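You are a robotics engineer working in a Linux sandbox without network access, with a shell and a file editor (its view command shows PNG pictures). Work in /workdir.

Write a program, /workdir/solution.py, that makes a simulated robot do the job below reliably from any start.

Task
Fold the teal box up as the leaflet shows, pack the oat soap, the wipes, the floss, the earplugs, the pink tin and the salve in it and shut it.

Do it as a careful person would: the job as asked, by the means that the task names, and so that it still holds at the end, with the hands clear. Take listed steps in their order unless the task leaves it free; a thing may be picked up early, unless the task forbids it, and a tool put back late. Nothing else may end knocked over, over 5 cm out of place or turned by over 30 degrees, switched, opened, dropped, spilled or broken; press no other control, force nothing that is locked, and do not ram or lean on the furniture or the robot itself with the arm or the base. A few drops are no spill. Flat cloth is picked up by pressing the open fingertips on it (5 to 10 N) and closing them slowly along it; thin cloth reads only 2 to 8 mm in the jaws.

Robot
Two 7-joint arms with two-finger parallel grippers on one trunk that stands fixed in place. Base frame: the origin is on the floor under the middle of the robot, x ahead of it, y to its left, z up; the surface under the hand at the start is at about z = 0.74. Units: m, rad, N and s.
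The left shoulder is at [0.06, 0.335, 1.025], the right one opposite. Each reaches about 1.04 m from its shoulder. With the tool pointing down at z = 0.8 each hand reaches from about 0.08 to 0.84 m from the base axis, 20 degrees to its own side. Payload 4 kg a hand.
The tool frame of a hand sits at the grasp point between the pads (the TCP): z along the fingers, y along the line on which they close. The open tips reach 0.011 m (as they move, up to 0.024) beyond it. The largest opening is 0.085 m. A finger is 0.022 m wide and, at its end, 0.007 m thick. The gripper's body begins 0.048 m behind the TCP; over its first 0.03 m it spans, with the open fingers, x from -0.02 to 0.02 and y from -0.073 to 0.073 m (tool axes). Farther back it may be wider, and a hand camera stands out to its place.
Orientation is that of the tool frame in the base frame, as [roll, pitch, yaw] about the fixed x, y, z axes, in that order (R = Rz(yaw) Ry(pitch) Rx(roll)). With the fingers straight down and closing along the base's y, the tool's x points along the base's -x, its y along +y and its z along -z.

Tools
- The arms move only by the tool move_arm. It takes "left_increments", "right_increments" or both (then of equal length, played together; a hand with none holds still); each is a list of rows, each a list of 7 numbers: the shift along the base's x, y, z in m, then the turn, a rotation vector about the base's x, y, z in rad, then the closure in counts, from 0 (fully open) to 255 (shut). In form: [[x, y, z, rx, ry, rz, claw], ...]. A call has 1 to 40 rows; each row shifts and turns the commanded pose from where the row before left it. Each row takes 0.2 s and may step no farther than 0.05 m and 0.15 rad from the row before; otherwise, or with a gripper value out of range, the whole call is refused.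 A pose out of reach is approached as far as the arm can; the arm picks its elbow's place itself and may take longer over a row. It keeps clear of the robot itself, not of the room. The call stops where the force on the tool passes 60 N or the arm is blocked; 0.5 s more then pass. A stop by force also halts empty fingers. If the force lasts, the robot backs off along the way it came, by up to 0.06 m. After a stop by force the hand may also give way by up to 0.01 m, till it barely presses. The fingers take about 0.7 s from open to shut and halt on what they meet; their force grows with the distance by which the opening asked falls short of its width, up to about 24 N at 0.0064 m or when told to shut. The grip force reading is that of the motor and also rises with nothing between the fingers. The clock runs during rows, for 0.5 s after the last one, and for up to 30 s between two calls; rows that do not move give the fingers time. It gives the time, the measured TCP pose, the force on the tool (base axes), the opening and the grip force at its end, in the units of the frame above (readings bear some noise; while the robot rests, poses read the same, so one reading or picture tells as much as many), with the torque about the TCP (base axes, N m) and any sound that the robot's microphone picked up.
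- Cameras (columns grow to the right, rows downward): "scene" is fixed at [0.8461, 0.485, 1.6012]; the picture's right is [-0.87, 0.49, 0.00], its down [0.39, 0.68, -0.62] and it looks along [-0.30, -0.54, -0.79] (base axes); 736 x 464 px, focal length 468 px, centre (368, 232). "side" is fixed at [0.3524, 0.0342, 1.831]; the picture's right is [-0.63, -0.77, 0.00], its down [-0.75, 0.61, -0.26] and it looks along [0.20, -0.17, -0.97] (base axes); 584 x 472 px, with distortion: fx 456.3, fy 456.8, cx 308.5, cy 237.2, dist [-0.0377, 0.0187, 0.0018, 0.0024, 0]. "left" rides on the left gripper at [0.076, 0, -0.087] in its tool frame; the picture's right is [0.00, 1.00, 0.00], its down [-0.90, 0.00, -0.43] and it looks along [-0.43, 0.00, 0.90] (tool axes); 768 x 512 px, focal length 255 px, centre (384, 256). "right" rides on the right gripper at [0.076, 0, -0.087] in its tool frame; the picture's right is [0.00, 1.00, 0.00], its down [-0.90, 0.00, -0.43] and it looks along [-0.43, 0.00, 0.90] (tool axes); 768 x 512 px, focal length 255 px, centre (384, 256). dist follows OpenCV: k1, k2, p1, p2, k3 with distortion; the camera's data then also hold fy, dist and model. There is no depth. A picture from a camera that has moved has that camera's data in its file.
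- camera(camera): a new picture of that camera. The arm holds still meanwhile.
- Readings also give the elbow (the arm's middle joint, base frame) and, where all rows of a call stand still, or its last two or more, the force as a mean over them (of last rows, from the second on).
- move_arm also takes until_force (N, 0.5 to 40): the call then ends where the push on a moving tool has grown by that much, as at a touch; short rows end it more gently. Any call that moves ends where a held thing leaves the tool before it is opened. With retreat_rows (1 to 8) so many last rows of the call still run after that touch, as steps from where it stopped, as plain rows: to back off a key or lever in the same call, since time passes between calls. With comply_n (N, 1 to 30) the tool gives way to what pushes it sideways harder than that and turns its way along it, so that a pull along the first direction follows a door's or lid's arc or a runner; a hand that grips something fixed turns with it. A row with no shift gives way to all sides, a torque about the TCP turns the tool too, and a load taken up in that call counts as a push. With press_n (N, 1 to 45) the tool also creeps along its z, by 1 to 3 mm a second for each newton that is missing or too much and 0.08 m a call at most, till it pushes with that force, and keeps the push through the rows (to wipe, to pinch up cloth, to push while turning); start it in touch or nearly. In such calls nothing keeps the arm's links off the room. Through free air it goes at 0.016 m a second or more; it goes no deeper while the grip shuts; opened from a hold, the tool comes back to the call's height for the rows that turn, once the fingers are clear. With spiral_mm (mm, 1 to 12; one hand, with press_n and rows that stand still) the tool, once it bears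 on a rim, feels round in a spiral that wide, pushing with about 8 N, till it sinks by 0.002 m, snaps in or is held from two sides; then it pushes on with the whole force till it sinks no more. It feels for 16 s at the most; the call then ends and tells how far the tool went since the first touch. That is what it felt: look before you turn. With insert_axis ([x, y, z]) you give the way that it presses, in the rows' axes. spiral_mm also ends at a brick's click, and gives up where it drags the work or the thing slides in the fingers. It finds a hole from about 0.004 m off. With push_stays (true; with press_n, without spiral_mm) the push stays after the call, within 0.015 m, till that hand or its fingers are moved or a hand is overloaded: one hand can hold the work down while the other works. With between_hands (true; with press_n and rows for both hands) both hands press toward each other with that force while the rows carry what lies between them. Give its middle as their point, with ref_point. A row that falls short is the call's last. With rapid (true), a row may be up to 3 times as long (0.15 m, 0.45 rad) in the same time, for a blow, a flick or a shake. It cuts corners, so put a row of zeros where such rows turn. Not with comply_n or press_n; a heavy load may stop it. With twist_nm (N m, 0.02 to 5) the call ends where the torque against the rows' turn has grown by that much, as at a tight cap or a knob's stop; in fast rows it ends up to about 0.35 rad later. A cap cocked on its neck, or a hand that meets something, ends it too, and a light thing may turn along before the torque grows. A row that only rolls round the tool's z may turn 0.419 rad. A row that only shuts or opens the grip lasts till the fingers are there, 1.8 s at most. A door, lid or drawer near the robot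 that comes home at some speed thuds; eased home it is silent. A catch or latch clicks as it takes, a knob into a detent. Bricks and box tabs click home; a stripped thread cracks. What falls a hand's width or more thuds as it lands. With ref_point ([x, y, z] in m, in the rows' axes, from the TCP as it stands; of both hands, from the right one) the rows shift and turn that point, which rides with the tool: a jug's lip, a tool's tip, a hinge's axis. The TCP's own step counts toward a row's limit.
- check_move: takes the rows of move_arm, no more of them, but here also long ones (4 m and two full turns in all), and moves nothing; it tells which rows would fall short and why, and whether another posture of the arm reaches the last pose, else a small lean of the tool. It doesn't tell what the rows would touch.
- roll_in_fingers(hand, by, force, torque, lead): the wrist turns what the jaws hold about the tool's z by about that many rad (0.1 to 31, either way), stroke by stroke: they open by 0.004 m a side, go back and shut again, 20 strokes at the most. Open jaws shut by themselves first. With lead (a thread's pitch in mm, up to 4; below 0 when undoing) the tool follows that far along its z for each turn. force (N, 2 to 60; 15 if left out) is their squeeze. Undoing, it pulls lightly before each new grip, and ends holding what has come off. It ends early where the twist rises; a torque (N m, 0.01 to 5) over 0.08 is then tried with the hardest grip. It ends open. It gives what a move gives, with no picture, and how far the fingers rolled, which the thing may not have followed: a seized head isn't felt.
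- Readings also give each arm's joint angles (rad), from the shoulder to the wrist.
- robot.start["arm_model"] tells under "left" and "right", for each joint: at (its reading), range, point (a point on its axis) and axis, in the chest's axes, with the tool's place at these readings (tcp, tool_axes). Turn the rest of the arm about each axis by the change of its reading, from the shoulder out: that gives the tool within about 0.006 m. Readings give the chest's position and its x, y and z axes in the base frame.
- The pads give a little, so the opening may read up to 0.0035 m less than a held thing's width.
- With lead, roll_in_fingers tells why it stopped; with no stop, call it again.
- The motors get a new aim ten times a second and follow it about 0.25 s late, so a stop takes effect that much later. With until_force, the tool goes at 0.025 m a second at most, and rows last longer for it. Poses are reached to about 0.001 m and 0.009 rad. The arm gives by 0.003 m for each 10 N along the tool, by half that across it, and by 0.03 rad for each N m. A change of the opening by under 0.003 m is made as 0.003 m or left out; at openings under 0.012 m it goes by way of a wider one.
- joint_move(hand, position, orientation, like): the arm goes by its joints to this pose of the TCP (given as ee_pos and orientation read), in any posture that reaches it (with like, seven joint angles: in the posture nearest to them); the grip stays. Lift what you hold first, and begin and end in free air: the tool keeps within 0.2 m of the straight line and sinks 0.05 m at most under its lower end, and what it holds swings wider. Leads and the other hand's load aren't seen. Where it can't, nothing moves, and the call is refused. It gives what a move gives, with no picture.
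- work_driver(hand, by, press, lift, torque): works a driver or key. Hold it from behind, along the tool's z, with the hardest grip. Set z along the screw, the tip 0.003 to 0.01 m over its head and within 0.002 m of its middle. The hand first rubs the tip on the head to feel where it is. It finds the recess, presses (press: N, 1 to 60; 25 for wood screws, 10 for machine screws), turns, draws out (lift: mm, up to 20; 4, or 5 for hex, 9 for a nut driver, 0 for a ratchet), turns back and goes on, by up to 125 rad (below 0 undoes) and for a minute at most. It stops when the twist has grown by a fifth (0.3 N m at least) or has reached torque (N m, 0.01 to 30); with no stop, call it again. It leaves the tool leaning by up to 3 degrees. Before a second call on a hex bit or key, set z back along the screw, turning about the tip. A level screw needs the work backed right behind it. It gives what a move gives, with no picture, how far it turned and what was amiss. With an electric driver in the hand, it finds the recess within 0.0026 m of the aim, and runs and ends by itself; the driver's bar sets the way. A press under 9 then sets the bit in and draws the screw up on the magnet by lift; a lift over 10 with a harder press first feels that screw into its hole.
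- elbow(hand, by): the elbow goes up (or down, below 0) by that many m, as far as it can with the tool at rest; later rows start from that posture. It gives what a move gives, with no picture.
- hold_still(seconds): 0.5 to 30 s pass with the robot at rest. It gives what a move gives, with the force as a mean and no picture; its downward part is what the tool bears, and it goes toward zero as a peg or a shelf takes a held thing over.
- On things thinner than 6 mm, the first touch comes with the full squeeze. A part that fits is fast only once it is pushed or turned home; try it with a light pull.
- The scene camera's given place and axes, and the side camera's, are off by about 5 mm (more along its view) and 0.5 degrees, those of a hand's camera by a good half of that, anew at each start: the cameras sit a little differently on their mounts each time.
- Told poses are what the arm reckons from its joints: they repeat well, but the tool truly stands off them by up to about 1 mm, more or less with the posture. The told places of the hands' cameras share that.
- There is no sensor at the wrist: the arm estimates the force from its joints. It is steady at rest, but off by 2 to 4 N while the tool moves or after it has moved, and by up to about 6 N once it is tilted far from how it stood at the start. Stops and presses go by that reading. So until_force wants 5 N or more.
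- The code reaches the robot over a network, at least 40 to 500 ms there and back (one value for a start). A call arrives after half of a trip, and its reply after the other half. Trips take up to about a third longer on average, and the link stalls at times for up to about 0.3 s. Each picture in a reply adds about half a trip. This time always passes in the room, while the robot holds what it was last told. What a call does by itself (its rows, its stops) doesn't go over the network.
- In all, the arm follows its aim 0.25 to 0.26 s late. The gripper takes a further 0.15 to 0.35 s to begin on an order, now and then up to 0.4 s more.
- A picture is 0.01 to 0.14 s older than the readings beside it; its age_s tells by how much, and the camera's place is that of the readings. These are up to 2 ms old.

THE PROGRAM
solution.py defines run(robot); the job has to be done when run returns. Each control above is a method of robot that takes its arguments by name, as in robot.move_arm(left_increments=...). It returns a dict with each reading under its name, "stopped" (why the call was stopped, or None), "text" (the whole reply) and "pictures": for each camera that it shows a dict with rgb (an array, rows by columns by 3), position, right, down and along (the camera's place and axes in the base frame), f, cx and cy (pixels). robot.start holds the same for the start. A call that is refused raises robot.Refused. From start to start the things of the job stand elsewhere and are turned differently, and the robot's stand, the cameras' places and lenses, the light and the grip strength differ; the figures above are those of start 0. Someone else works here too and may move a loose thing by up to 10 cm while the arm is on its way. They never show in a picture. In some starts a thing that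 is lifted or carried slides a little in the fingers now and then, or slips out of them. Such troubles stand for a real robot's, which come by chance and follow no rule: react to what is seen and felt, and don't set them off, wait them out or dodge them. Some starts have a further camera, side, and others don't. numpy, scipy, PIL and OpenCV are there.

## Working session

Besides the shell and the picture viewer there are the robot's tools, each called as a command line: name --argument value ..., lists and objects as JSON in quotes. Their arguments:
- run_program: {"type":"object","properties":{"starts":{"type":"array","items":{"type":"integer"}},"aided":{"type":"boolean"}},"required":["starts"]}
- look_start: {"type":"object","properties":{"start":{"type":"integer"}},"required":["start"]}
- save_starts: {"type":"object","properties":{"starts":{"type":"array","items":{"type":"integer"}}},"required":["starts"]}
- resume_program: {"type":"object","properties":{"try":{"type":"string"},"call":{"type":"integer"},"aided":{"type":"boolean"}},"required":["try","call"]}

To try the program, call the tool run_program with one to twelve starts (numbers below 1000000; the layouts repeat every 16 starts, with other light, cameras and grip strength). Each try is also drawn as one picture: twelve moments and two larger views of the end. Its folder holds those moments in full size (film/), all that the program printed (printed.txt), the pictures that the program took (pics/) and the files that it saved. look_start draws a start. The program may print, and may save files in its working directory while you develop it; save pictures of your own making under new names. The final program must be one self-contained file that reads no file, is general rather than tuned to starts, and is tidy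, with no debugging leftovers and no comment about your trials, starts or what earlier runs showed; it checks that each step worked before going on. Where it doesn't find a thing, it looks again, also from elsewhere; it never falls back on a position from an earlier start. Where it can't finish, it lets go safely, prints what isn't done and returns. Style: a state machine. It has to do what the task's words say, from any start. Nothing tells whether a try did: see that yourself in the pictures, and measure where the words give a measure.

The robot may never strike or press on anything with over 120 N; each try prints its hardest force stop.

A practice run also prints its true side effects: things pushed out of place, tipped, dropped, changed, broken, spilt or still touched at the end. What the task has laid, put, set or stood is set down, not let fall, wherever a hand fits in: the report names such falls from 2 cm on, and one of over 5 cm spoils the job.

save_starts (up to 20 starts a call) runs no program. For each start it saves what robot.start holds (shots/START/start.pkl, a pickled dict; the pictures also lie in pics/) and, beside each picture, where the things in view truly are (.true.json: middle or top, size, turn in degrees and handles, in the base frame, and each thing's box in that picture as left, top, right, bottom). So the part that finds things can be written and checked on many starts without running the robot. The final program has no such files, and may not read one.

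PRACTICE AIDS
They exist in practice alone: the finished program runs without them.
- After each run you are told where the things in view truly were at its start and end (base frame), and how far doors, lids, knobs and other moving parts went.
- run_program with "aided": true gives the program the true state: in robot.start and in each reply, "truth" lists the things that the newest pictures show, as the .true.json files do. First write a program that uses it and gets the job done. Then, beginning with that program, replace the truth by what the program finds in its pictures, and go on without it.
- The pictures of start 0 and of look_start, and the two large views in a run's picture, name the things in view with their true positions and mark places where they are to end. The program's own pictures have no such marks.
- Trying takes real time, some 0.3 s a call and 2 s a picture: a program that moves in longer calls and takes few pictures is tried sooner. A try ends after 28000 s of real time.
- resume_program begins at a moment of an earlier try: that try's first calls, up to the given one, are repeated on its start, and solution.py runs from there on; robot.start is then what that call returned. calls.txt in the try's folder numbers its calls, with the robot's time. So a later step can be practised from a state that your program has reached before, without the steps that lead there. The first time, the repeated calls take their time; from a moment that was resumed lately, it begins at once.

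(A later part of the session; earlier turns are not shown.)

run_program --starts '[49,52,53,56,58,60,63]' --aided true

```text
start 49: the program ran to its end; ended at 593 s after 321 calls; force stops 0; side effects: none; picture: runs/061_start49/film.png
truly, at the start (base frame, m): teal box middle [0.478, -0.006, 0.741], turned 22.0 degrees; oat soap middle [0.326, 0.403, 0.75], turned 115.0 degrees; teal box inside top [0.478, -0.005, 0.743], turned 22.0 degrees; wipes middle [0.525, 0.462, 0.749], turned 96.0 degrees; floss middle [0.493, 0.351, 0.748], turned -109.0 degrees; earplugs middle [0.527, -0.398, 0.75], turned -104.0 degrees; pink tin middle [0.572, -0.275, 0.749], turned -78.0 degrees; salve middle [0.38, -0.274, 0.749], turned 119.0 degrees; teal box right lid wing middle [0.501, 0.224, 0.741], turned to 0.0 degrees (shut 90.0, open 0.0); teal box lid middle [0.403, 0.18, 0.741], turned to 0.0 degrees (shut 90.0, open 0.0); teal box lid flap middle [0.368, 0.267, 0.741], turned to 0.0 degrees (shut 90.0, open 0.0); teal box left front ear middle [0.407, -0.145, 0.741], turned to -0.0 degrees (shut 90.0, open 0.0); teal box right back ear middle [0.549, 0.133, 0.741], turned to 0.0 degrees (shut 90.0, open 0.0); teal box front wall middle [0.517, -0.102, 0.741], turned to -0.0 degrees (shut 90.0, open 0.0); teal box wall top middle [0.528, -0.13, 0.741], turned to -0.0 degrees (shut 90.0, open 0.0); teal box left side middle [0.369, -0.05, 0.741], turned to -0.0 degrees (shut 90.0, open 0.0)
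truly, at the end (base frame, m): teal box middle [0.505, -0.076, 0.741], turned 3.0 degrees; oat soap middle [0.462, -0.102, 0.753], turned -175.0 degrees; teal box inside top [0.505, -0.074, 0.743], turned 3.0 degrees; wipes middle [0.506, -0.042, 0.752], turned -176.0 degrees; floss middle [0.451, -0.049, 0.751], turned -177.0 degrees; earplugs middle [0.521, -0.094, 0.753], turned -177.0 degrees; pink tin middle [0.558, -0.038, 0.752], turned -79.0 degrees; salve middle [0.565, -0.094, 0.752], turned 119.0 degrees; teal box wall top middle [0.509, -0.149, 0.794], turned to 91.7 degrees (shut 90.0, open 0.0); teal box front wall middle [0.509, -0.153, 0.768], turned to 89.5 degrees (shut 90.0, open 0.0); teal box left front ear middle [0.448, -0.152, 0.767], turned to 89.6 degrees (shut 90.0, open 0.0); teal box inner wall middle [0.509, -0.145, 0.768], turned to 87.7 degrees (shut 90.0, open 0.0); teal box lid flap middle [0.509, -0.141, 0.769], turned to 86.0 degrees (shut 90.0, open 0.0); teal box right front ear middle [0.571, -0.146, 0.768], turned to 89.6 degrees (shut 90.0, open 0.0); teal box back wall middle [0.501, 0.002, 0.768], turned to 87.7 degrees (shut 90.0, open 0.0); teal box lid middle [0.505, -0.069, 0.793], turned to 93.6 degrees (shut 90.0, open 0.0)
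truly, parts that move: teal box right lid wing turns from 90 (shut) to 0 (open) degrees: 0 at the start, 0 to 172 on the way, 89 at the end; teal box lid turns from 90 (shut) to 0 (open) degrees: 0 at the start, -0.1 to 93.6 on the way, 93.6 at the end; teal box lid flap turns from 90 (shut) to 0 (open) degrees: 0 at the start, 0 to 104 on the way, 86 at the end; teal box left front ear turns from 90 (shut) to 0 (open) degrees: -0 at the start, -33.1 to 171.3 on the way, 89.6 at the end; teal box right back ear turns from 90 (shut) to 0 (open) degrees: 0 at the start, -28.4 to 172 on the way, 89.5 at the end; teal box front wall turns from 90 (shut) to 0 (open) degrees: -0 at the start, -0.1 to 90.7 on the way, 89.5 at the end; teal box wall top turns from 90 (shut) to 0 (open) degrees: -0 at the start, -0.1 to 93.9 on the way, 91.7 at the end; teal box left side turns from 90 (shut) to 0 (open) degrees: -0 at the start, -0 to 149.5 on the way, 91.1 at the end

start 52: the program ran to its end; ended at 626 s after 341 calls; force stops 0; side effects: none; picture: runs/061_start52/film.png
truly, at the start (base frame, m): teal box middle [0.537, 0.04, 0.741], turned 20.0 degrees; oat soap middle [0.544, 0.443, 0.75], turned -64.0 degrees; teal box inside top [0.537, 0.042, 0.743], turned 20.0 degrees; wipes middle [0.634, 0.332, 0.749], turned 6.0 degrees; floss middle [0.732, 0.109, 0.748], turned 58.0 degrees; earplugs middle [0.685, -0.294, 0.75], turned -141.0 degrees; pink tin middle [0.567, -0.281, 0.749], turned -2.0 degrees; salve middle [0.485, -0.297, 0.749], turned -134.0 degrees; teal box left front ear middle [0.462, -0.097, 0.741], turned to -0.0 degrees (shut 90.0, open 0.0); teal box inner wall middle [0.593, -0.112, 0.741], turned to -0.0 degrees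 (shut 90.0, open 0.0); teal box wall top middle [0.583, -0.085, 0.741], turned to -0.0 degrees (shut 90.0, open 0.0); teal box front wall middle [0.573, -0.057, 0.741], turned to -0.0 degrees (shut 90.0, open 0.0); teal box back wall middle [0.502, 0.137, 0.741], turned to -0.0 degrees (shut 90.0, open 0.0); teal box lid middle [0.468, 0.229, 0.741], turned to -0.0 degrees (shut 90.0, open 0.0); teal box right lid wing middle [0.567, 0.269, 0.741], turned to 0.0 degrees (shut 90.0, open 0.0); teal box right back ear middle [0.613, 0.177, 0.741], turned to 0.0 degrees (shut 90.0, open 0.0)
truly, at the end (base frame, m): teal box middle [0.533, -0.079, 0.741], turned 0.0 degrees; oat soap middle [0.49, -0.104, 0.753], turned 2.0 degrees; teal box inside top [0.533, -0.078, 0.743], turned 0.0 degrees; wipes middle [0.534, -0.046, 0.752], turned 1.0 degrees; floss middle [0.48, -0.05, 0.751], turned 0.0 degrees; earplugs middle [0.546, -0.1, 0.753], turned -180.0 degrees; pink tin middle [0.588, -0.042, 0.752], turned -3.0 degrees; salve middle [0.592, -0.098, 0.752], turned -134.0 degrees; teal box wall top middle [0.534, -0.153, 0.795], turned to 90.2 degrees (shut 90.0, open 0.0); teal box front wall middle [0.534, -0.156, 0.768], turned to 89.5 degrees (shut 90.0, open 0.0); teal box left front ear middle [0.472, -0.153, 0.768], turned to 89.6 degrees (shut 90.0, open 0.0); teal box inner wall middle [0.534, -0.149, 0.768], turned to 89.2 degrees (shut 90.0, open 0.0); teal box lid flap middle [0.534, -0.145, 0.77], turned to 86.3 degrees (shut 90.0, open 0.0); teal box right front ear middle [0.595, -0.152, 0.768], turned to 89.6 degrees (shut 90.0, open 0.0); teal box back wall middle [0.532, -0.002, 0.768], turned to 87.7 degrees (shut 90.0, open 0.0); teal box left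 back ear middle [0.471, -0.007, 0.768], turned to 89.5 degrees (shut 90.0, open 0.0)
truly, parts that move: teal box left front ear turns from 90 (shut) to 0 (open) degrees: -0 at the start, -31.2 to 172 on the way, 89.6 at the end; teal box inner wall turns from 90 (shut) to 0 (open) degrees: -0 at the start, -0 to 139.8 on the way, 89.2 at the end; teal box wall top turns from 90 (shut) to 0 (open) degrees: -0 at the start, -0.2 to 92.7 on the way, 90.2 at the end; teal box front wall turns from 90 (shut) to 0 (open) degrees: -0 at the start, -0 to 90.7 on the way, 89.5 at the end; teal box back wall turns from 90 (shut) to 0 (open) degrees: -0 at the start, -0.2 to 90.5 on the way, 87.7 at the end; teal box lid turns from 90 (shut) to 0 (open) degrees: -0 at the start, -0.1 to 93.3 on the way, 93.3 at the end; teal box right lid wing turns from 90 (shut) to 0 (open) degrees: 0 at the start, 0 to 172 on the way, 88.9 at the end; teal box right back ear turns from 90 (shut) to 0 (open) degrees: 0 at the start, -28.5 to 172 on the way, 89.5 at the end

start 53: the program ran to its end; ended at 755 s after 343 calls; force stops 1, the hardest at 60 N; side effects: none; picture: runs/061_start53/film.png
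truly, at the start (base frame, m): teal box middle [0.551, 0.186, 0.741], turned -166.0 degrees; oat soap middle [0.439, 0.423, 0.75], turned 141.0 degrees; teal box inside top [0.552, 0.184, 0.743], turned -166.0 degrees; wipes middle [0.747, 0.287, 0.749], turned -126.0 degrees; floss middle [0.602, 0.544, 0.748], turned 107.0 degrees; earplugs middle [0.473, -0.194, 0.75], turned 179.0 degrees; pink tin middle [0.718, -0.154, 0.749], turned 168.0 degrees; salve middle [0.591, -0.409, 0.749], turned 70.0 degrees; teal box right lid wing middle [0.499, -0.039, 0.741], turned to 0.0 degrees (shut 90.0, open 0.0); teal box lid flap middle [0.625, -0.1, 0.741], turned to 0.0 degrees (shut 90.0, open 0.0); teal box lid middle [0.602, -0.009, 0.741], turned to 0.0 degrees (shut 90.0, open 0.0); teal box right back ear middle [0.463, 0.057, 0.741], turned to 0.0 degrees (shut 90.0, open 0.0); teal box right front ear middle [0.412, 0.255, 0.741], turned to -0.0 degrees (shut 90.0, open 0.0); teal box wall top middle [0.518, 0.315, 0.741], turned to -0.0 degrees (shut 90.0, open 0.0); teal box front wall middle [0.526, 0.286, 0.741], turned to -0.0 degrees (shut 90.0, open 0.0); teal box back wall middle [0.577, 0.086, 0.741], turned to -0.0 degrees (shut 90.0, open 0.0)
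truly, at the end (base frame, m): teal box middle [0.536, 0.103, 0.741], turned -178.0 degrees; oat soap middle [0.492, 0.127, 0.753], turned 179.0 degrees; teal box inside top [0.536, 0.101, 0.743], turned -178.0 degrees; wipes middle [0.538, 0.071, 0.752], turned -178.0 degrees; floss middle [0.484, 0.072, 0.751], turned -178.0 degrees; earplugs middle [0.546, 0.126, 0.753], turned -178.0 degrees; pink tin middle [0.593, 0.069, 0.752], turned 169.0 degrees; salve middle [0.595, 0.126, 0.752], turned 70.0 degrees; teal box wall top middle [0.533, 0.176, 0.794], turned to 92.7 degrees (shut 90.0, open 0.0); teal box front wall middle [0.533, 0.18, 0.768], turned to 89.5 degrees (shut 90.0, open 0.0); teal box right front ear middle [0.471, 0.174, 0.767], turned to 89.6 degrees (shut 90.0, open 0.0); teal box inner wall middle [0.533, 0.172, 0.768], turned to 86.6 degrees (shut 90.0, open 0.0); teal box lid flap middle [0.533, 0.168, 0.769], turned to 86.2 degrees (shut 90.0, open 0.0); teal box left front ear middle [0.595, 0.178, 0.767], turned to 89.6 degrees (shut 90.0, open 0.0); teal box back wall middle [0.539, 0.025, 0.768], turned to 87.7 degrees (shut 90.0, open 0.0); teal box right back ear middle [0.477, 0.027, 0.767], turned to 89.5 degrees (shut 90.0, open 0.0)
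truly, parts that move: teal box right lid wing turns from 90 (shut) to 0 (open) degrees: 0 at the start, 0 to 172 on the way, 90.2 at the end; teal box lid flap turns from 90 (shut) to 0 (open) degrees: 0 at the start, -0.1 to 108.6 on the way, 86.2 at the end; teal box lid turns from 90 (shut) to 0 (open) degrees: 0 at the start, -0.1 to 93.5 on the way, 93.5 at the end; teal box right back ear turns from 90 (shut) to 0 (open) degrees: 0 at the start, -31.3 to 172 on the way, 89.5 at the end; teal box right front ear turns from 90 (shut) to 0 (open) degrees: -0 at the start, -31.3 to 170.4 on the way, 89.6 at the end; teal box wall top turns from 90 (shut) to 0 (open) degrees: -0 at the start, -1.2 to 94.8 on the way, 92.7 at the end; teal box front wall turns from 90 (shut) to 0 (open) degrees: -0 at the start, -0.1 to 90.6 on the way, 89.5 at the end; teal box back wall turns from 90 (shut) to 0 (open) degrees: -0 at the start, -0.1 to 90.5 on the way, 87.7 at the end

start 56: the program ran to its end; ended at 707 s after 374 calls; force stops 0; side effects: none; picture: runs/061_start56/film.png
truly, at the start (base frame, m): teal box middle [0.479, 0.194, 0.741], turned 149.0 degrees; oat soap middle [0.559, 0.444, 0.75], turned -121.0 degrees; teal box inside top [0.478, 0.193, 0.743], turned 149.0 degrees; wipes middle [0.735, 0.228, 0.749], turned -37.0 degrees; floss middle [0.647, 0.532, 0.748], turned 64.0 degrees; earplugs middle [0.594, -0.223, 0.75], turned 131.0 degrees; pink tin middle [0.45, -0.316, 0.749], turned -134.0 degrees; salve middle [0.482, -0.146, 0.749], turned 68.0 degrees; teal box left lid wing middle [0.464, -0.036, 0.741], turned to 0.0 degrees (shut 90.0, open 0.0); teal box left back ear middle [0.527, 0.046, 0.741], turned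 to 0.0 degrees (shut 90.0, open 0.0); teal box wall top middle [0.548, 0.308, 0.741], turned to -0.0 degrees (shut 90.0, open 0.0); teal box front wall middle [0.533, 0.283, 0.741], turned to -0.0 degrees (shut 90.0, open 0.0); teal box inner wall middle [0.563, 0.333, 0.741], turned to -0.0 degrees (shut 90.0, open 0.0); teal box right front ear middle [0.431, 0.343, 0.741], turned to -0.0 degrees (shut 90.0, open 0.0); teal box lid middle [0.374, 0.022, 0.741], turned to -0.0 degrees (shut 90.0, open 0.0); teal box lid flap middle [0.326, -0.057, 0.741], turned to 0.0 degrees (shut 90.0, open 0.0)
truly, at the end (base frame, m): teal box middle [0.516, 0.087, 0.741], turned 179.0 degrees; oat soap middle [0.473, 0.112, 0.753], turned 177.0 degrees; teal box inside top [0.516, 0.086, 0.743], turned 179.0 degrees; wipes middle [0.516, 0.052, 0.752], turned -1.0 degrees; earplugs middle [0.527, 0.106, 0.753], turned 179.0 degrees; pink tin middle [0.571, 0.049, 0.752], turned -135.0 degrees; salve middle [0.577, 0.105, 0.752], turned 64.0 degrees; teal box wall top middle [0.517, 0.161, 0.794], turned to 92.0 degrees (shut 90.0, open 0.0); teal box front wall middle [0.518, 0.164, 0.768], turned to 89.5 degrees (shut 90.0, open 0.0); teal box right front ear middle [0.456, 0.162, 0.767], turned to 89.6 degrees (shut 90.0, open 0.0); teal box inner wall middle [0.517, 0.157, 0.768], turned to 87.2 degrees (shut 90.0, open 0.0); teal box lid flap middle [0.517, 0.153, 0.77], turned to 86.4 degrees (shut 90.0, open 0.0); teal box left front ear middle [0.579, 0.16, 0.767], turned to 89.6 degrees (shut 90.0, open 0.0); teal box back wall middle [0.515, 0.01, 0.768], turned to 87.7 degrees (shut 90.0, open 0.0); teal box right back ear middle [0.453, 0.015, 0.767], turned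 to 89.5 degrees (shut 90.0, open 0.0); teal box lid middle [0.516, 0.08, 0.793], turned to 93.4 degrees (shut 90.0, open 0.0)
truly, parts that move: teal box left lid wing turns from 90 (shut) to 0 (open) degrees: 0 at the start, 0 to 172 on the way, 89.5 at the end; teal box left back ear turns from 90 (shut) to 0 (open) degrees: 0 at the start, -28.4 to 172 on the way, 89.5 at the end; teal box wall top turns from 90 (shut) to 0 (open) degrees: -0 at the start, -0.2 to 94.6 on the way, 92 at the end; teal box front wall turns from 90 (shut) to 0 (open) degrees: -0 at the start, -0.1 to 90.7 on the way, 89.5 at the end; teal box inner wall turns from 90 (shut) to 0 (open) degrees: -0 at the start, -0 to 139.8 on the way, 87.2 at the end; teal box right front ear turns from 90 (shut) to 0 (open) degrees: -0 at the start, -31.7 to 171.9 on the way, 89.6 at the end; teal box lid turns from 90 (shut) to 0 (open) degrees: -0 at the start, -0.2 to 93.4 on the way, 93.4 at the end; teal box lid flap turns from 90 (shut) to 0 (open) degrees: 0 at the start, 0 to 104.4 on the way, 86.4 at the end

start 58: the program ran to its end; ended at 674 s after 377 calls; force stops 0; side effects: none; picture: runs/061_start58/film.png
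truly, at the start (base frame, m): teal box middle [0.582, 0.05, 0.741], turned -171.0 degrees; oat soap middle [0.499, 0.412, 0.75], turned 177.0 degrees; teal box inside top [0.582, 0.048, 0.743], turned -171.0 degrees; wipes middle [0.428, 0.265, 0.749], turned -118.0 degrees; floss middle [0.622, 0.295, 0.748], turned -176.0 degrees; earplugs middle [0.566, -0.316, 0.75], turned 106.0 degrees; pink tin middle [0.751, -0.264, 0.749], turned -148.0 degrees; salve middle [0.455, -0.344, 0.749], turned 165.0 degrees; teal box inner wall middle [0.555, 0.21, 0.741], turned to -0.0 degrees (shut 90.0, open 0.0); teal box wall top middle [0.56, 0.181, 0.741], turned to -0.0 degrees (shut 90.0, open 0.0); teal box front wall middle [0.565, 0.152, 0.741], turned to -0.0 degrees (shut 90.0, open 0.0); teal box right front ear middle [0.449, 0.132, 0.741], turned to -0.0 degrees (shut 90.0, open 0.0); teal box right lid wing middle [0.509, -0.169, 0.741], turned to 0.0 degrees (shut 90.0, open 0.0); teal box right back ear middle [0.482, -0.07, 0.741], turned to 0.0 degrees (shut 90.0, open 0.0); teal box left front ear middle [0.681, 0.17, 0.741], turned to -0.0 degrees (shut 90.0, open 0.0); teal box right side middle [0.465, 0.031, 0.741], turned to 0.0 degrees (shut 90.0, open 0.0)
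truly, at the end (base frame, m): teal box middle [0.476, 0.083, 0.741], turned -180.0 degrees; oat soap middle [0.431, 0.107, 0.753], turned 178.0 degrees; teal box inside top [0.476, 0.081, 0.743], turned -180.0 degrees; wipes middle [0.475, 0.051, 0.752], turned -180.0 degrees; floss middle [0.422, 0.053, 0.751], turned -179.0 degrees; earplugs middle [0.486, 0.106, 0.753], turned -179.0 degrees; pink tin middle [0.529, 0.046, 0.752], turned -152.0 degrees; salve middle [0.534, 0.104, 0.752], turned 165.0 degrees; teal box wall top middle [0.475, 0.157, 0.794], turned to 91.0 degrees (shut 90.0, open 0.0); teal box front wall middle [0.475, 0.16, 0.768], turned to 89.5 degrees (shut 90.0, open 0.0); teal box right front ear middle [0.413, 0.156, 0.768], turned to 89.6 degrees (shut 90.0, open 0.0); teal box inner wall middle [0.475, 0.153, 0.768], turned to 88.3 degrees (shut 90.0, open 0.0); teal box lid flap middle [0.475, 0.148, 0.77], turned to 86.2 degrees (shut 90.0, open 0.0); teal box left front ear middle [0.537, 0.157, 0.768], turned to 89.6 degrees (shut 90.0, open 0.0); teal box back wall middle [0.476, 0.005, 0.768], turned to 87.7 degrees (shut 90.0, open 0.0); teal box right back ear middle [0.414, 0.009, 0.768], turned to 89.5 degrees (shut 90.0, open 0.0)
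truly, parts that move: teal box inner wall turns from 90 (shut) to 0 (open) degrees: -0 at the start, -0 to 140 on the way, 88.3 at the end; teal box wall top turns from 90 (shut) to 0 (open) degrees: -0 at the start, -0.1 to 93.2 on the way, 91 at the end; teal box front wall turns from 90 (shut) to 0 (open) degrees: -0 at the start, -0.1 to 90.7 on the way, 89.5 at the end; teal box right front ear turns from 90 (shut) to 0 (open) degrees: -0 at the start, -30.7 to 170.8 on the way, 89.6 at the end; teal box right lid wing turns from 90 (shut) to 0 (open) degrees: 0 at the start, 0 to 172 on the way, 89.3 at the end; teal box right back ear turns from 90 (shut) to 0 (open) degrees: 0 at the start, -30.6 to 172 on the way, 89.5 at the end; teal box left front ear turns from 90 (shut) to 0 (open) degrees: -0 at the start, -29.4 to 168.9 on the way, 89.6 at the end; teal box right side turns from 90 (shut) to 0 (open) degrees: 0 at the start, 0 to 148.8 on the way, 91.1 at the end

start 60: the program ran to its end; ended at 739 s after 357 calls; force stops 0; side effects: none; picture: runs/061_start60/film.png
truly, at the start (base frame, m): teal box middle [0.643, -0.008, 0.741], turned 173.0 degrees; oat soap middle [0.465, 0.29, 0.75], turned 62.0 degrees; teal box inside top [0.643, -0.01, 0.743], turned 173.0 degrees; wipes middle [0.645, 0.392, 0.749], turned -54.0 degrees; floss middle [0.507, 0.183, 0.748], turned 122.0 degrees; earplugs middle [0.546, -0.378, 0.75], turned 7.0 degrees; pink tin middle [0.828, -0.143, 0.749], turned 23.0 degrees; salve middle [0.651, -0.381, 0.749], turned -78.0 degrees; teal box right front ear middle [0.539, 0.108, 0.741], turned to -0.0 degrees (shut 90.0, open 0.0); teal box right lid wing middle [0.511, -0.198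, 0.741], turned to 0.0 degrees (shut 90.0, open 0.0); teal box lid flap middle [0.606, -0.301, 0.741], turned to 0.0 degrees (shut 90.0, open 0.0); teal box lid middle [0.618, -0.208, 0.741], turned to 0.0 degrees (shut 90.0, open 0.0); teal box inner wall middle [0.664, 0.153, 0.741], turned to -0.0 degrees (shut 90.0, open 0.0); teal box wall top middle [0.66, 0.124, 0.741], turned to -0.0 degrees (shut 90.0, open 0.0); teal box front wall middle [0.656, 0.094, 0.741], turned to -0.0 degrees (shut 90.0, open 0.0); teal box right side middle [0.526, 0.007, 0.741], turned to 0.0 degrees (shut 90.0, open 0.0)
truly, at the end (base frame, m): teal box middle [0.527, 0.083, 0.741], turned -180.0 degrees; oat soap middle [0.484, 0.107, 0.753], turned -1.0 degrees; teal box inside top [0.527, 0.082, 0.743], turned -180.0 degrees; wipes middle [0.527, 0.05, 0.752], turned 0.0 degrees; floss middle [0.475, 0.053, 0.751], turned -180.0 degrees; earplugs middle [0.538, 0.105, 0.753], turned 0.0 degrees; pink tin middle [0.584, 0.047, 0.752], turned 28.0 degrees; teal box wall top middle [0.527, 0.157, 0.794], turned to 91.3 degrees (shut 90.0, open 0.0); teal box front wall middle [0.527, 0.16, 0.768], turned to 89.5 degrees (shut 90.0, open 0.0); teal box right front ear middle [0.465, 0.157, 0.767], turned to 89.6 degrees (shut 90.0, open 0.0); teal box inner wall middle [0.527, 0.153, 0.768], turned to 88.0 degrees (shut 90.0, open 0.0); teal box lid flap middle [0.527, 0.149, 0.77], turned to 86.3 degrees (shut 90.0, open 0.0); teal box left front ear middle [0.589, 0.157, 0.768], turned to 89.6 degrees (shut 90.0, open 0.0); teal box back wall middle [0.527, 0.006, 0.768], turned to 87.7 degrees (shut 90.0, open 0.0); teal box right back ear middle [0.466, 0.01, 0.767], turned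 to 89.5 degrees (shut 90.0, open 0.0); teal box lid middle [0.527, 0.076, 0.793], turned to 93.4 degrees (shut 90.0, open 0.0)
truly, parts that move: teal box right front ear turns from 90 (shut) to 0 (open) degrees: -0 at the start, -30.1 to 171.3 on the way, 89.6 at the end; teal box right lid wing turns from 90 (shut) to 0 (open) degrees: 0 at the start, 0 to 172 on the way, 89.6 at the end; teal box lid flap turns from 90 (shut) to 0 (open) degrees: 0 at the start, 0 to 105.8 on the way, 86.3 at the end; teal box lid turns from 90 (shut) to 0 (open) degrees: 0 at the start, -0.1 to 93.4 on the way, 93.4 at the end; teal box inner wall turns from 90 (shut) to 0 (open) degrees: -0 at the start, -0 to 139.2 on the way, 88 at the end; teal box wall top turns from 90 (shut) to 0 (open) degrees: -0 at the start, -0.1 to 93.4 on the way, 91.3 at the end; teal box front wall turns from 90 (shut) to 0 (open) degrees: -0 at the start, -0.1 to 90.7 on the way, 89.5 at the end; teal box right side turns from 90 (shut) to 0 (open) degrees: 0 at the start, 0 to 148.7 on the way, 91.1 at the end

start 63: the program ran to its end; ended at 707 s after 332 calls; force stops 0; side effects: none; picture: runs/061_start63/film.png
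truly, at the start (base frame, m): teal box middle [0.474, 0.047, 0.741], turned 142.0 degrees; oat soap middle [0.425, 0.371, 0.75], turned -177.0 degrees; teal box inside top [0.473, 0.046, 0.743], turned 142.0 degrees; wipes middle [0.668, 0.333, 0.749], turned -123.0 degrees; floss middle [0.516, 0.462, 0.748], turned -120.0 degrees; earplugs middle [0.477, -0.381, 0.75], turned -57.0 degrees; pink tin middle [0.563, -0.269, 0.749], turned -12.0 degrees; salve middle [0.654, -0.117, 0.749], turned 70.0 degrees; teal box right front ear middle [0.444, 0.201, 0.741], turned to -0.0 degrees (shut 90.0, open 0.0); teal box left lid wing middle [0.432, -0.18, 0.741], turned to 0.0 degrees (shut 90.0, open 0.0); teal box left back ear middle [0.504, -0.106, 0.741], turned to 0.0 degrees (shut 90.0, open 0.0); teal box lid middle [0.35, -0.111, 0.741], turned to -0.0 degrees (shut 90.0, open 0.0); teal box back wall middle [0.41, -0.034, 0.741], turned to -0.0 degrees (shut 90.0, open 0.0); teal box inner wall middle [0.574, 0.175, 0.741], turned to -0.0 degrees (shut 90.0, open 0.0); teal box wall top middle [0.556, 0.152, 0.741], turned to -0.0 degrees (shut 90.0, open 0.0); teal box front wall middle [0.538, 0.129, 0.741], turned to -0.0 degrees (shut 90.0, open 0.0)
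truly, at the end (base frame, m): teal box middle [0.517, 0.084, 0.741], turned 179.0 degrees; oat soap middle [0.475, 0.109, 0.753], turned 176.0 degrees; teal box inside top [0.517, 0.082, 0.743], turned 179.0 degrees; wipes middle [0.518, 0.049, 0.752], turned 177.0 degrees; floss middle [0.466, 0.055, 0.751], turned 179.0 degrees; earplugs middle [0.533, 0.103, 0.753], turned -1.0 degrees; pink tin middle [0.569, 0.048, 0.752], turned -10.0 degrees; salve middle [0.573, 0.105, 0.752], turned 70.0 degrees; teal box wall top middle [0.519, 0.157, 0.794], turned to 90.8 degrees (shut 90.0, open 0.0); teal box front wall middle [0.519, 0.16, 0.768], turned to 89.5 degrees (shut 90.0, open 0.0); teal box right front ear middle [0.457, 0.158, 0.767], turned to 89.6 degrees (shut 90.0, open 0.0); teal box inner wall middle [0.518, 0.153, 0.768], turned to 88.6 degrees (shut 90.0, open 0.0); teal box lid flap middle [0.518, 0.149, 0.77], turned to 86.3 degrees (shut 90.0, open 0.0); teal box left front ear middle [0.58, 0.156, 0.767], turned to 89.6 degrees (shut 90.0, open 0.0); teal box back wall middle [0.516, 0.006, 0.768], turned to 87.7 degrees (shut 90.0, open 0.0); teal box right back ear middle [0.454, 0.011, 0.767], turned to 89.5 degrees (shut 90.0, open 0.0)
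truly, parts that move: teal box right front ear turns from 90 (shut) to 0 (open) degrees: -0 at the start, -31.6 to 172 on the way, 89.6 at the end; teal box left lid wing turns from 90 (shut) to 0 (open) degrees: 0 at the start, 0 to 172 on the way, 89.9 at the end; teal box left back ear turns from 90 (shut) to 0 (open) degrees: 0 at the start, -29.8 to 172 on the way, 89.5 at the end; teal box lid turns from 90 (shut) to 0 (open) degrees: -0 at the start, -0.2 to 93.4 on the way, 93.4 at the end; teal box back wall turns from 90 (shut) to 0 (open) degrees: -0 at the start, -0.2 to 90.5 on the way, 87.7 at the end; teal box inner wall turns from 90 (shut) to 0 (open) degrees: -0 at the start, -0 to 139.7 on the way, 88.6 at the end; teal box wall top turns from 90 (shut) to 0 (open) degrees: -0 at the start, -0.2 to 93.4 on the way, 90.8 at the end; teal box front wall turns from 90 (shut) to 0 (open) degrees: -0 at the start, -0.1 to 90.7 on the way, 89.5 at the end
```

```bash
cd /workdir; ./sm 061; grep -h "# way" runs/061_start{49,53,58}/log.txt | cut -c1-150
```

```text
#### runs/061_start49
  make_room@8  >> JUMP 14 pink tin [0.572 -0.275 0.749] [0.601 -0.254 0.749] -78.0 -81.0 tilt 0 d [0.67 0.07]
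  make_room@8 ! cannot see the pink tin in the same place as before
  make_room@8  >> JUMP 16 pink tin [0.607 -0.249 0.749] [0.646 -0.221 0.749] -81.0 -81.0 tilt 0 d [0.65 0.11]
  shut@299  >> 314 stopped in row 5 (right hand): the held thing left the tool; the commanded pose is now the measured one
  shut@299 The box is folded, packed and shut.
   END 321 592 (505,-076) 3 bw=88 fw=90 iw=88 lfe=90 l=94 lf=86 rfe=90 wt=92
   END oat s [-44 -24] 13 wipes [3 34] 12 floss [-53 30] 11 earpl [15 -19] 13 pink [55 35] 12 salve [59 -21] 12
#### runs/061_start52
  front_wall@142  >> 182 left hand out of reach, : row 5 (row 5: the arm would meet the other arm; short by 0.01 m and 0.0 rad)
  shut@320 The box is folded, packed and shut.
   END 341 625 (533,-079) 0 bw=88 fw=90 iw=89 lbe=90 lfe=90 lf=86 rfe=90 wt=90
   END oat s [-43 -25] 13 wipes [1 33] 12 floss [-53 29] 11 earpl [13 -21] 13 pink [55 37] 12 salve [59 -19] 12
#### runs/061_start53
  front_wall@113  >> 139 stopped in row 3 (right hand): the held thing left the tool; the commanded pose is now the measured one
  lid_flaps@158  >> 165 stopped in row 11 (right hand): the force on the tool passed its limit at 60 N (the readings are from after the stop); the commanded pose is n
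  lid_flaps@158 ! a hand did not get where it was sent: stopped in row 11 (right hand): the force on the tool passed its limit at 60 N (the readings are from after th
  pack@212  >> JUMP 218 oat soap [0.439 0.423 0.75] [0.407 0.375 0.75] 141.0 140.0 tilt 0 d [0.08 0.78]
  pack@212 ! cannot see the oat soap in the same place as before
  shut@322 The box is folded, packed and shut.
   END 343 753 (536,103) -178 bw=88 fw=90 iw=87 lfe=90 lf=86 rbe=90 rfe=90 wt=93
   END oat s [43 -26] 13 wipes [-1 32] 12 floss [53 29] 11 earpl [-11 -23] 13 pink [-56 36] 12 salve [-60 -21] 12
#### runs/061_start56
  pack@243  >> JUMP 249 oat soap [0.559 0.444 0.75] [0.607 0.408 0.75] -121.0 -119.0 tilt 0 d [0.08 0.81]
  pack@243 ! cannot see the oat soap in the same place as before
  shut@353 The box is folded, packed and shut.
   END 374 706 (516,087) 179 bw=88 fw=90 iw=87 lfe=90 l=93 lf=86 rbe=90 rfe=90 wt=92
   END oat s [43 -24] 13 wipes [-1 35] 12 floss [51 30] 11 earpl [-11 -19] 13 pink [-56 37] 12 salve [-61 -19] 12
#### runs/061_start58
  pack@295  >> JUMP 301 pink tin [0.751 -0.264 0.749] [0.793 -0.299 0.749] -148.0 -150.0 tilt 0 d [0.77 0.08]
  pack@295 ! cannot see the pink tin in the same place as before
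  shut@355  >> 370 stopped in row 6 (left hand): the held thing left the tool; the commanded pose is now the measured one
  shut@355 The box is folded, packed and shut.
   END 377 673 (476,083) -180 bw=88 fw=90 iw=88 lfe=90 lf=86 rbe=90 rfe=90 wt=91
   END oat s [45 -24] 13 wipes [1 32] 12 floss [54 30] 11 earpl [-10 -23] 13 pink [-53 37] 12 salve [-58 -21] 12
#### runs/061_start60
  make_room@22  >> JUMP 28 floss [0.507 0.183 0.748] [0.523 0.226 0.748] 122.0 119.0 tilt 0 d [0.07 0.64]
  make_room@22  >> JUMP 29 floss [0.523 0.226 0.748] [0.531 0.245 0.748] 119.0 118.0 tilt 0 d [0.08 0.65]
  make_room@22 ! cannot see the floss in the same place as before
  shut@336 The box is folded, packed and shut.
   END 357 737 (527,083) -180 bw=88 fw=90 iw=88 lfe=90 l=93 lf=86 rbe=90 rfe=90 wt=91
   END oat s [43 -24] 13 wipes [0 33] 12 floss [52 30] 11 earpl [-11 -22] 13 pink [-57 36] 12 salve [-59 -22] 12
#### runs/061_start63
  pack@295  >> 307 stopped in row 1 (right hand): the force on the tool changed by as much as was asked; the commanded pose now lies on the row's line, as far al
  shut@311 The box is folded, packed and shut.
   END 332 705 (517,084) 179 bw=88 fw=90 iw=89 lfe=90 lf=86 rbe=90 rfe=90 wt=91
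   END oat s [42 -24] 13 wipes [-2 35] 12 floss [50 30] 11 earpl [-16 -19] 13 pink [-53 35] 12 salve [-56 -22] 12
  # way 0.2s -8,-26,3 -6,-32,3
  # way 0.2s 15,48,4 15,42,4 15,37,4 16,31,6 16,25,6 16,19,4 16,13,4 16,7,5 11,3,8 7,-0,8
  # way 0.2s -5,53,3 -0,49,4 4,46,4 9,42,3 13,38,3 16,34,7 16,28,7 16,22,7 16,16,3 16,10,3 16,4,4 12,3,7 6,3,7 0,3,4
  # way 0.1s -1,42,3 -6,40,3 -12,38,3 -16,35,3 -16,29,3 -16,23,3 -16,17,3 -16,11,3 -16,5,4 -12,3,7 -6,3,7 -1,3,4 5,3,7
  # way 0.2s -0,-33,4 -0,-28,4 -1,-23,4 -1,-18,4 -1,-12,8 -1,-7,8 -1,-2,8
  # way 0.2s -14,-22,3 -14,-16,3 -15,-10,3 -15,-4,3 -16,2,4 -11,3,7 -5,3,7
  # way 0.2s 14,-20,3 9,-16,3 5,-12,7 1,-8,7 -4,-4,7
  # way 0.6s 17,35,4 20,39,4 22,44,4
  # way 0.2s -7,37,3 -5,41,3 -3,46,3
  # way 0.2s 12,-28,4 8,-24,4 4,-20,4 -1,-16,4 -5,-12,8 -9,-8,8 -14,-4,8 -13,-2,8 -7,-2,8 -1,-2,5 4,-2,4
  # way 0.2s -22,-18,3 -20,-13,3 -19,-7,3 -17,-1,3 -15,3,7 -9,3,7 -3,3,7
  # way 0.2s -8,-44,3 -7,-39,3 -5,-33,3 -3,-28,3 -2,-22,3 -0,-17,4 1,-11,7 3,-5,7 5,0,7
  # way 0.1s 11,38,4 5,38,4 -1,37,4 -7,37,4 -13,36,4 -16,33,4 -16,27,4 -16,21,4 -16,15,5 -15,10,11 -10,6,11 -6,2,8 -1,-2,5
  # way 0.2s -14,35,3 -15,29,6 -15,23,6 -16,17,6 -13,12,12 -9,7,12 -5,3,8
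  # way 0.2s -3,51,3 -7,46,3 -11,42,3 -15,37,3 -16,32,3 -16,26,3 -16,21,3 -16,15,4 -15,9,10 -11,5,10 -8,0,7
  # way 0.3s 12,-24,3 7,-27,3 1,-29,3 -4,-32,3
  # way 0.1s 8,36,4
  # way 0.2s 19,37,3
  # way 0.2s -3,-33,4 -1,-28,4 0,-22,4 1,-16,5 3,-11,8 4,-5,8
  # way 0.2s -12,-31,3 -10,-25,4 -8,-20,3 -6,-14,7 -4,-8,7 -2,-3,7 0,3,4
  # way 0.2s -15,-22,3 -11,-17,3 -7,-13,7 -4,-8,7 -0,-4,7 3,1,7
  # way 0.1s -9,41,4 -14,38,4 -16,33,4 -16,27,4 -16,21,4 -16,16,4 -16,10,4 -14,5,8 -9,2,8 -4,-1,8
  # way 0.2s -32,38,3 -27,38,3 -22,38,3
  # way 0.1s -22,38,3 -21,32,3 -20,27,3 -19,21,3 -18,15,3 -17,10,3 -16,4,4 -11,3,7 -5,3,7
  # way 0.2s 2,45,3 -3,42,3 -9,40,3 -14,37,3 -16,32,3 -16,26,3 -16,20,3 -16,15,3 -16,9,3 -16,3,3 -15,-2,7 -9,-2,7
```

```bash
cd /workdir && ./ll 061 | awk '/#### .*start53/{f=1} /#### .*start56/{f=0} f' | sed -n '/== lid_flaps/,/== back_wall/p' | cut -c1-170 | head -48; ./ll 061 | awk '/#### .*start63/{f=1} f' | sed -n '/== pack call 295/,/== shut/p' | cut -c1-150
```

```text
== lid_flaps call 158 t 347 (536,094) -178 fw=90 iw=86 lfe=90 rfe=90 wt=94
 # fit 2 [0.535 0.093 182.3943] 1.0 err [1.1 0.9] 0.4
 162 hold:3 l e[0 0 1] F[2 0 -1] g0 (536,094) -178 lbe=87 rbe=87 rs=91
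 163 hold:4 l e[1 -1 -2] F[0 2 32] g0 (536,094) -178 lbe=87 rbe=87 rs=91
 # covered 0.124 0.215 1.0 
 # covered -0.124 0.215 1.0 
 >> 165 move_arm stopped in row 11 (right hand): the force on the tool passed its limit at 60 N (the readings are from after the stop); the commanded pose is now the meas
 165 raise_flap:8 r e[0 0 0] F[1 2 1] g0 (536,094) -178 lbe=87 rbe=87 rs=91
Failed to fold the lid's wings and flap up: a hand did not get where it was sent: stopped in row 11 (right hand): the force on the tool passed its limit at 60 N (the read
== look_round call 169 t 370 (536,096) -178 lbe=87 rbe=87 rs=91
== make_room call 175 t 376 (536,096) -178 fw=90 iw=86 lfe=90 ls=91 rfe=90 wt=94
== lid_flaps call 175 t 376 (536,096) -178 fw=90 iw=86 lfe=90 ls=91 rfe=90 wt=94
 # fit 2 [0.5352 0.096 182.3399] 1.0 err [0.8 -0.1] 0.3
 179 hold:3 l e[0 0 0] F[1 0 0] g0 (536,096) -178 lbe=87 rbe=87 rs=91
 180 hold:4 l e[0 0 -3] F[0 2 34] g0 (536,096) -178 lbe=87 rbe=87 rs=91
 # covered 0.124 0.215 1.0 
 # covered -0.124 0.215 1.0 
 182 raise_flap:8 r e[0 1 0] F[1 0 9] g0 (536,096) -178 lbe=87 rbe=87 rs=91
 183 raise_flap:12 r e[2 1 -2] F[17 0 5] g0 l e[0 0 -3] F[-7 1 33] g0 (536,096) -178 lbe=87 rbe=87 rlw=35 rs=91
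 184 raise_flap:15 r e[0 1 0] F[8 0 10] g0 (536,096) -178 lbe=87 rbe=87 rlw=65 rs=91
 185 raise_flap:17 r e[-1 0 -1] F[-1 0 1] g0 l e[0 0 -3] F[1 1 33] g0 (536,096) -178 lbe=87 rbe=87 rlw=30 rs=91
 186 fold_over:6 r e[-2 0 0] F[2 0 3] g0 (536,096) -178 lbe=87 rbe=87 rlw=130 rs=91
 187 fold_over:7 r e[0 0 2] F[3 1 10] g0 (536,096) -178 lbe=87 rbe=87 rlw=172 rs=91
 188 fold_over:9 r e[0 0 0] F[-1 -1 1] g0 (536,096) -178 lbe=87 rbe=87 rlw=90 rs=91
 189 raise_flap:8 r e[0 1 0] F[-1 1 5] g0 (536,096) -178 lbe=87 rbe=87 rlw=90 rs=91
 190 raise_flap:12 r e[-2 2 -1] F[-17 1 6] g0 l e[0 -1 -3] F[8 1 34] g0 (536,097) -178 lbe=87 llw=36 rbe=87 rlw=90 rs=91
 191 raise_flap:15 r e[4 1 -9] F[-5 1 2] g0 (537,097) -178 lbe=87 llw=73 rbe=87 rlw=90 rs=91
 192 raise_flap:17 r e[0 0 -1] F[2 -1 0] g0 l e[1 -1 -3] F[2 1 34] g0 (537,097) -178 lbe=87 llw=35 rbe=87 rlw=90 rs=91
 193 fold_over:6 r e[0 0 0] F[-6 -1 3] g0 (537,097) -178 lbe=87 llw=130 rbe=87 rlw=90 rs=91
 194 fold_over:7 r e[-2 0 2] F[-5 1 11] g0 (537,097) -178 lbe=87 llw=172 rbe=87 rlw=90 rs=91
 195 fold_over:9 r e[0 1 -1] F[0 0 -1] g0 (537,097) -178 lbe=87 llw=90 rbe=87 rlw=90 rs=91
 # covered 0.124 0.215 0.0 
 # covered -0.124 0.215 0.0 
 198 raise_flap:8 r e[0 0 0] F[0 0 8] g0 (537,097) -178 lbe=87 llw=90 rbe=87 rlw=90 rs=91
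 199 raise_flap:12 r e[0 2 -3] F[-1 17 5] g0 l e[1 -1 -3] F[0 -6 32] g0 (536,097) -178 lbe=87 llw=90 lf=35 rbe=87 rlw=90 rs=91
 200 raise_flap:15 r e[2 2 -8] F[0 4 2] g0 (536,097) -178 lbe=87 llw=90 lf=102 rbe=87 rlw=90 rs=91
 201 raise_flap:17 r e[0 0 -1] F[-1 0 -1] g0 l e[1 -1 -3] F[0 1 33] g0 (536,097) -178 lbe=87 llw=90 lf=51 rbe=87 rlw=90 rs=91
== back_wall call 201 t 445 (536,097) -178 lbe=87 llw=90 lf=51 rbe=87 rlw=90 rs=91
== pack call 295 t 617 (517,081) 178 fw=90 iw=87 lfe=90 rbe=90 rfe=90 rlw=90 rs=91 wt=92
 # see salve [0.6953 -0.2411 0.749] 0 0.018 f0.000 sc 1.47 err [0. 4. 0.] tilt 0
 # plan salve right [-0.19 0.317 0.006 180. 0. -0. 0.058] w 0.034 fit True clash 0 0.0s
 301 pick:6 r e[1 0 0] F[0 0 2] g85 (517,081) 178 bw=31 fw=90 lbe=90 llw=90 lf=52 rfe=90 wt=92
 # see salve [0.6963 -0.2431 0.749] 0 0.018 f0.000 sc 1.25 err [1. 2. 0.] tilt 0
 303 pick:11 r e[0 0 1] F[0 -1 1] g58 (517,081) 178 bw=31 fw=90 lbe=90 llw=90 lf=52 rfe=90 wt=92
 305 pick:17 r e[0 0 1] F[1 -1 0] g34 (517,081) 178 bw=31 fw=90 lbe=90 llw=90 lf=52 rfe=90 wt=92
 # way 0.1s -19,32,3 -18,26,3 -18,20,3 -17,14,3 -16,8,4 -12,4,7 -8,-0,7
 306 carry:3 r e[0 1 0] F[1 -1 1] g34 (517,081) 178 bw=31 fw=90 iw=87 lbe=90 lfe=90 ls=91 rfe=90 wt=92
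 >> 307 move_arm stopped in row 1 (right hand): the force on the tool changed by as much as was asked; the commanded pose now lies on the row's line, 
 308 set_down:9 r e[0 -1 0] F[2 -1 3] g42 (517,081) 178 bw=31 fw=90 iw=87 lbe=90 lfe=90 ls=91 rfe=90 wt=92
 309 set_down:11 r e[0 0 -1] F[1 -2 1] g42 (517,081) 178 bw=31 fw=90 iw=87 lbe=90 lfe=90 ls=91 rfe=90 wt=92
 310 locate_walls:4 r e[-1 0 0] F[1 -2 1] g85 (517,081) 178 fw=90 iw=87 lfe=90 rbe=90 rfe=90 rlw=90 rs=91 wt=92
 # fit 1 z [0.515 0.0818 178.2311] 1.0 err [2. -0.7] 0.2
 # see salve [0.5712 0.1021 0.752] 0 0.018 f0.003 sc 1.50 err [-2. 1. 0.] tilt 0
== pack call 311 t 648 (517,081) 178 fw=90 iw=87 lfe=90 rbe=90 rfe=90 rlw=90 rs=91 wt=92
== shut call 311 t 648 (517,081) 178 fw=90 iw=87 lfe=90 rbe=90 rfe=90 rlw=90 rs=91 wt=92
```

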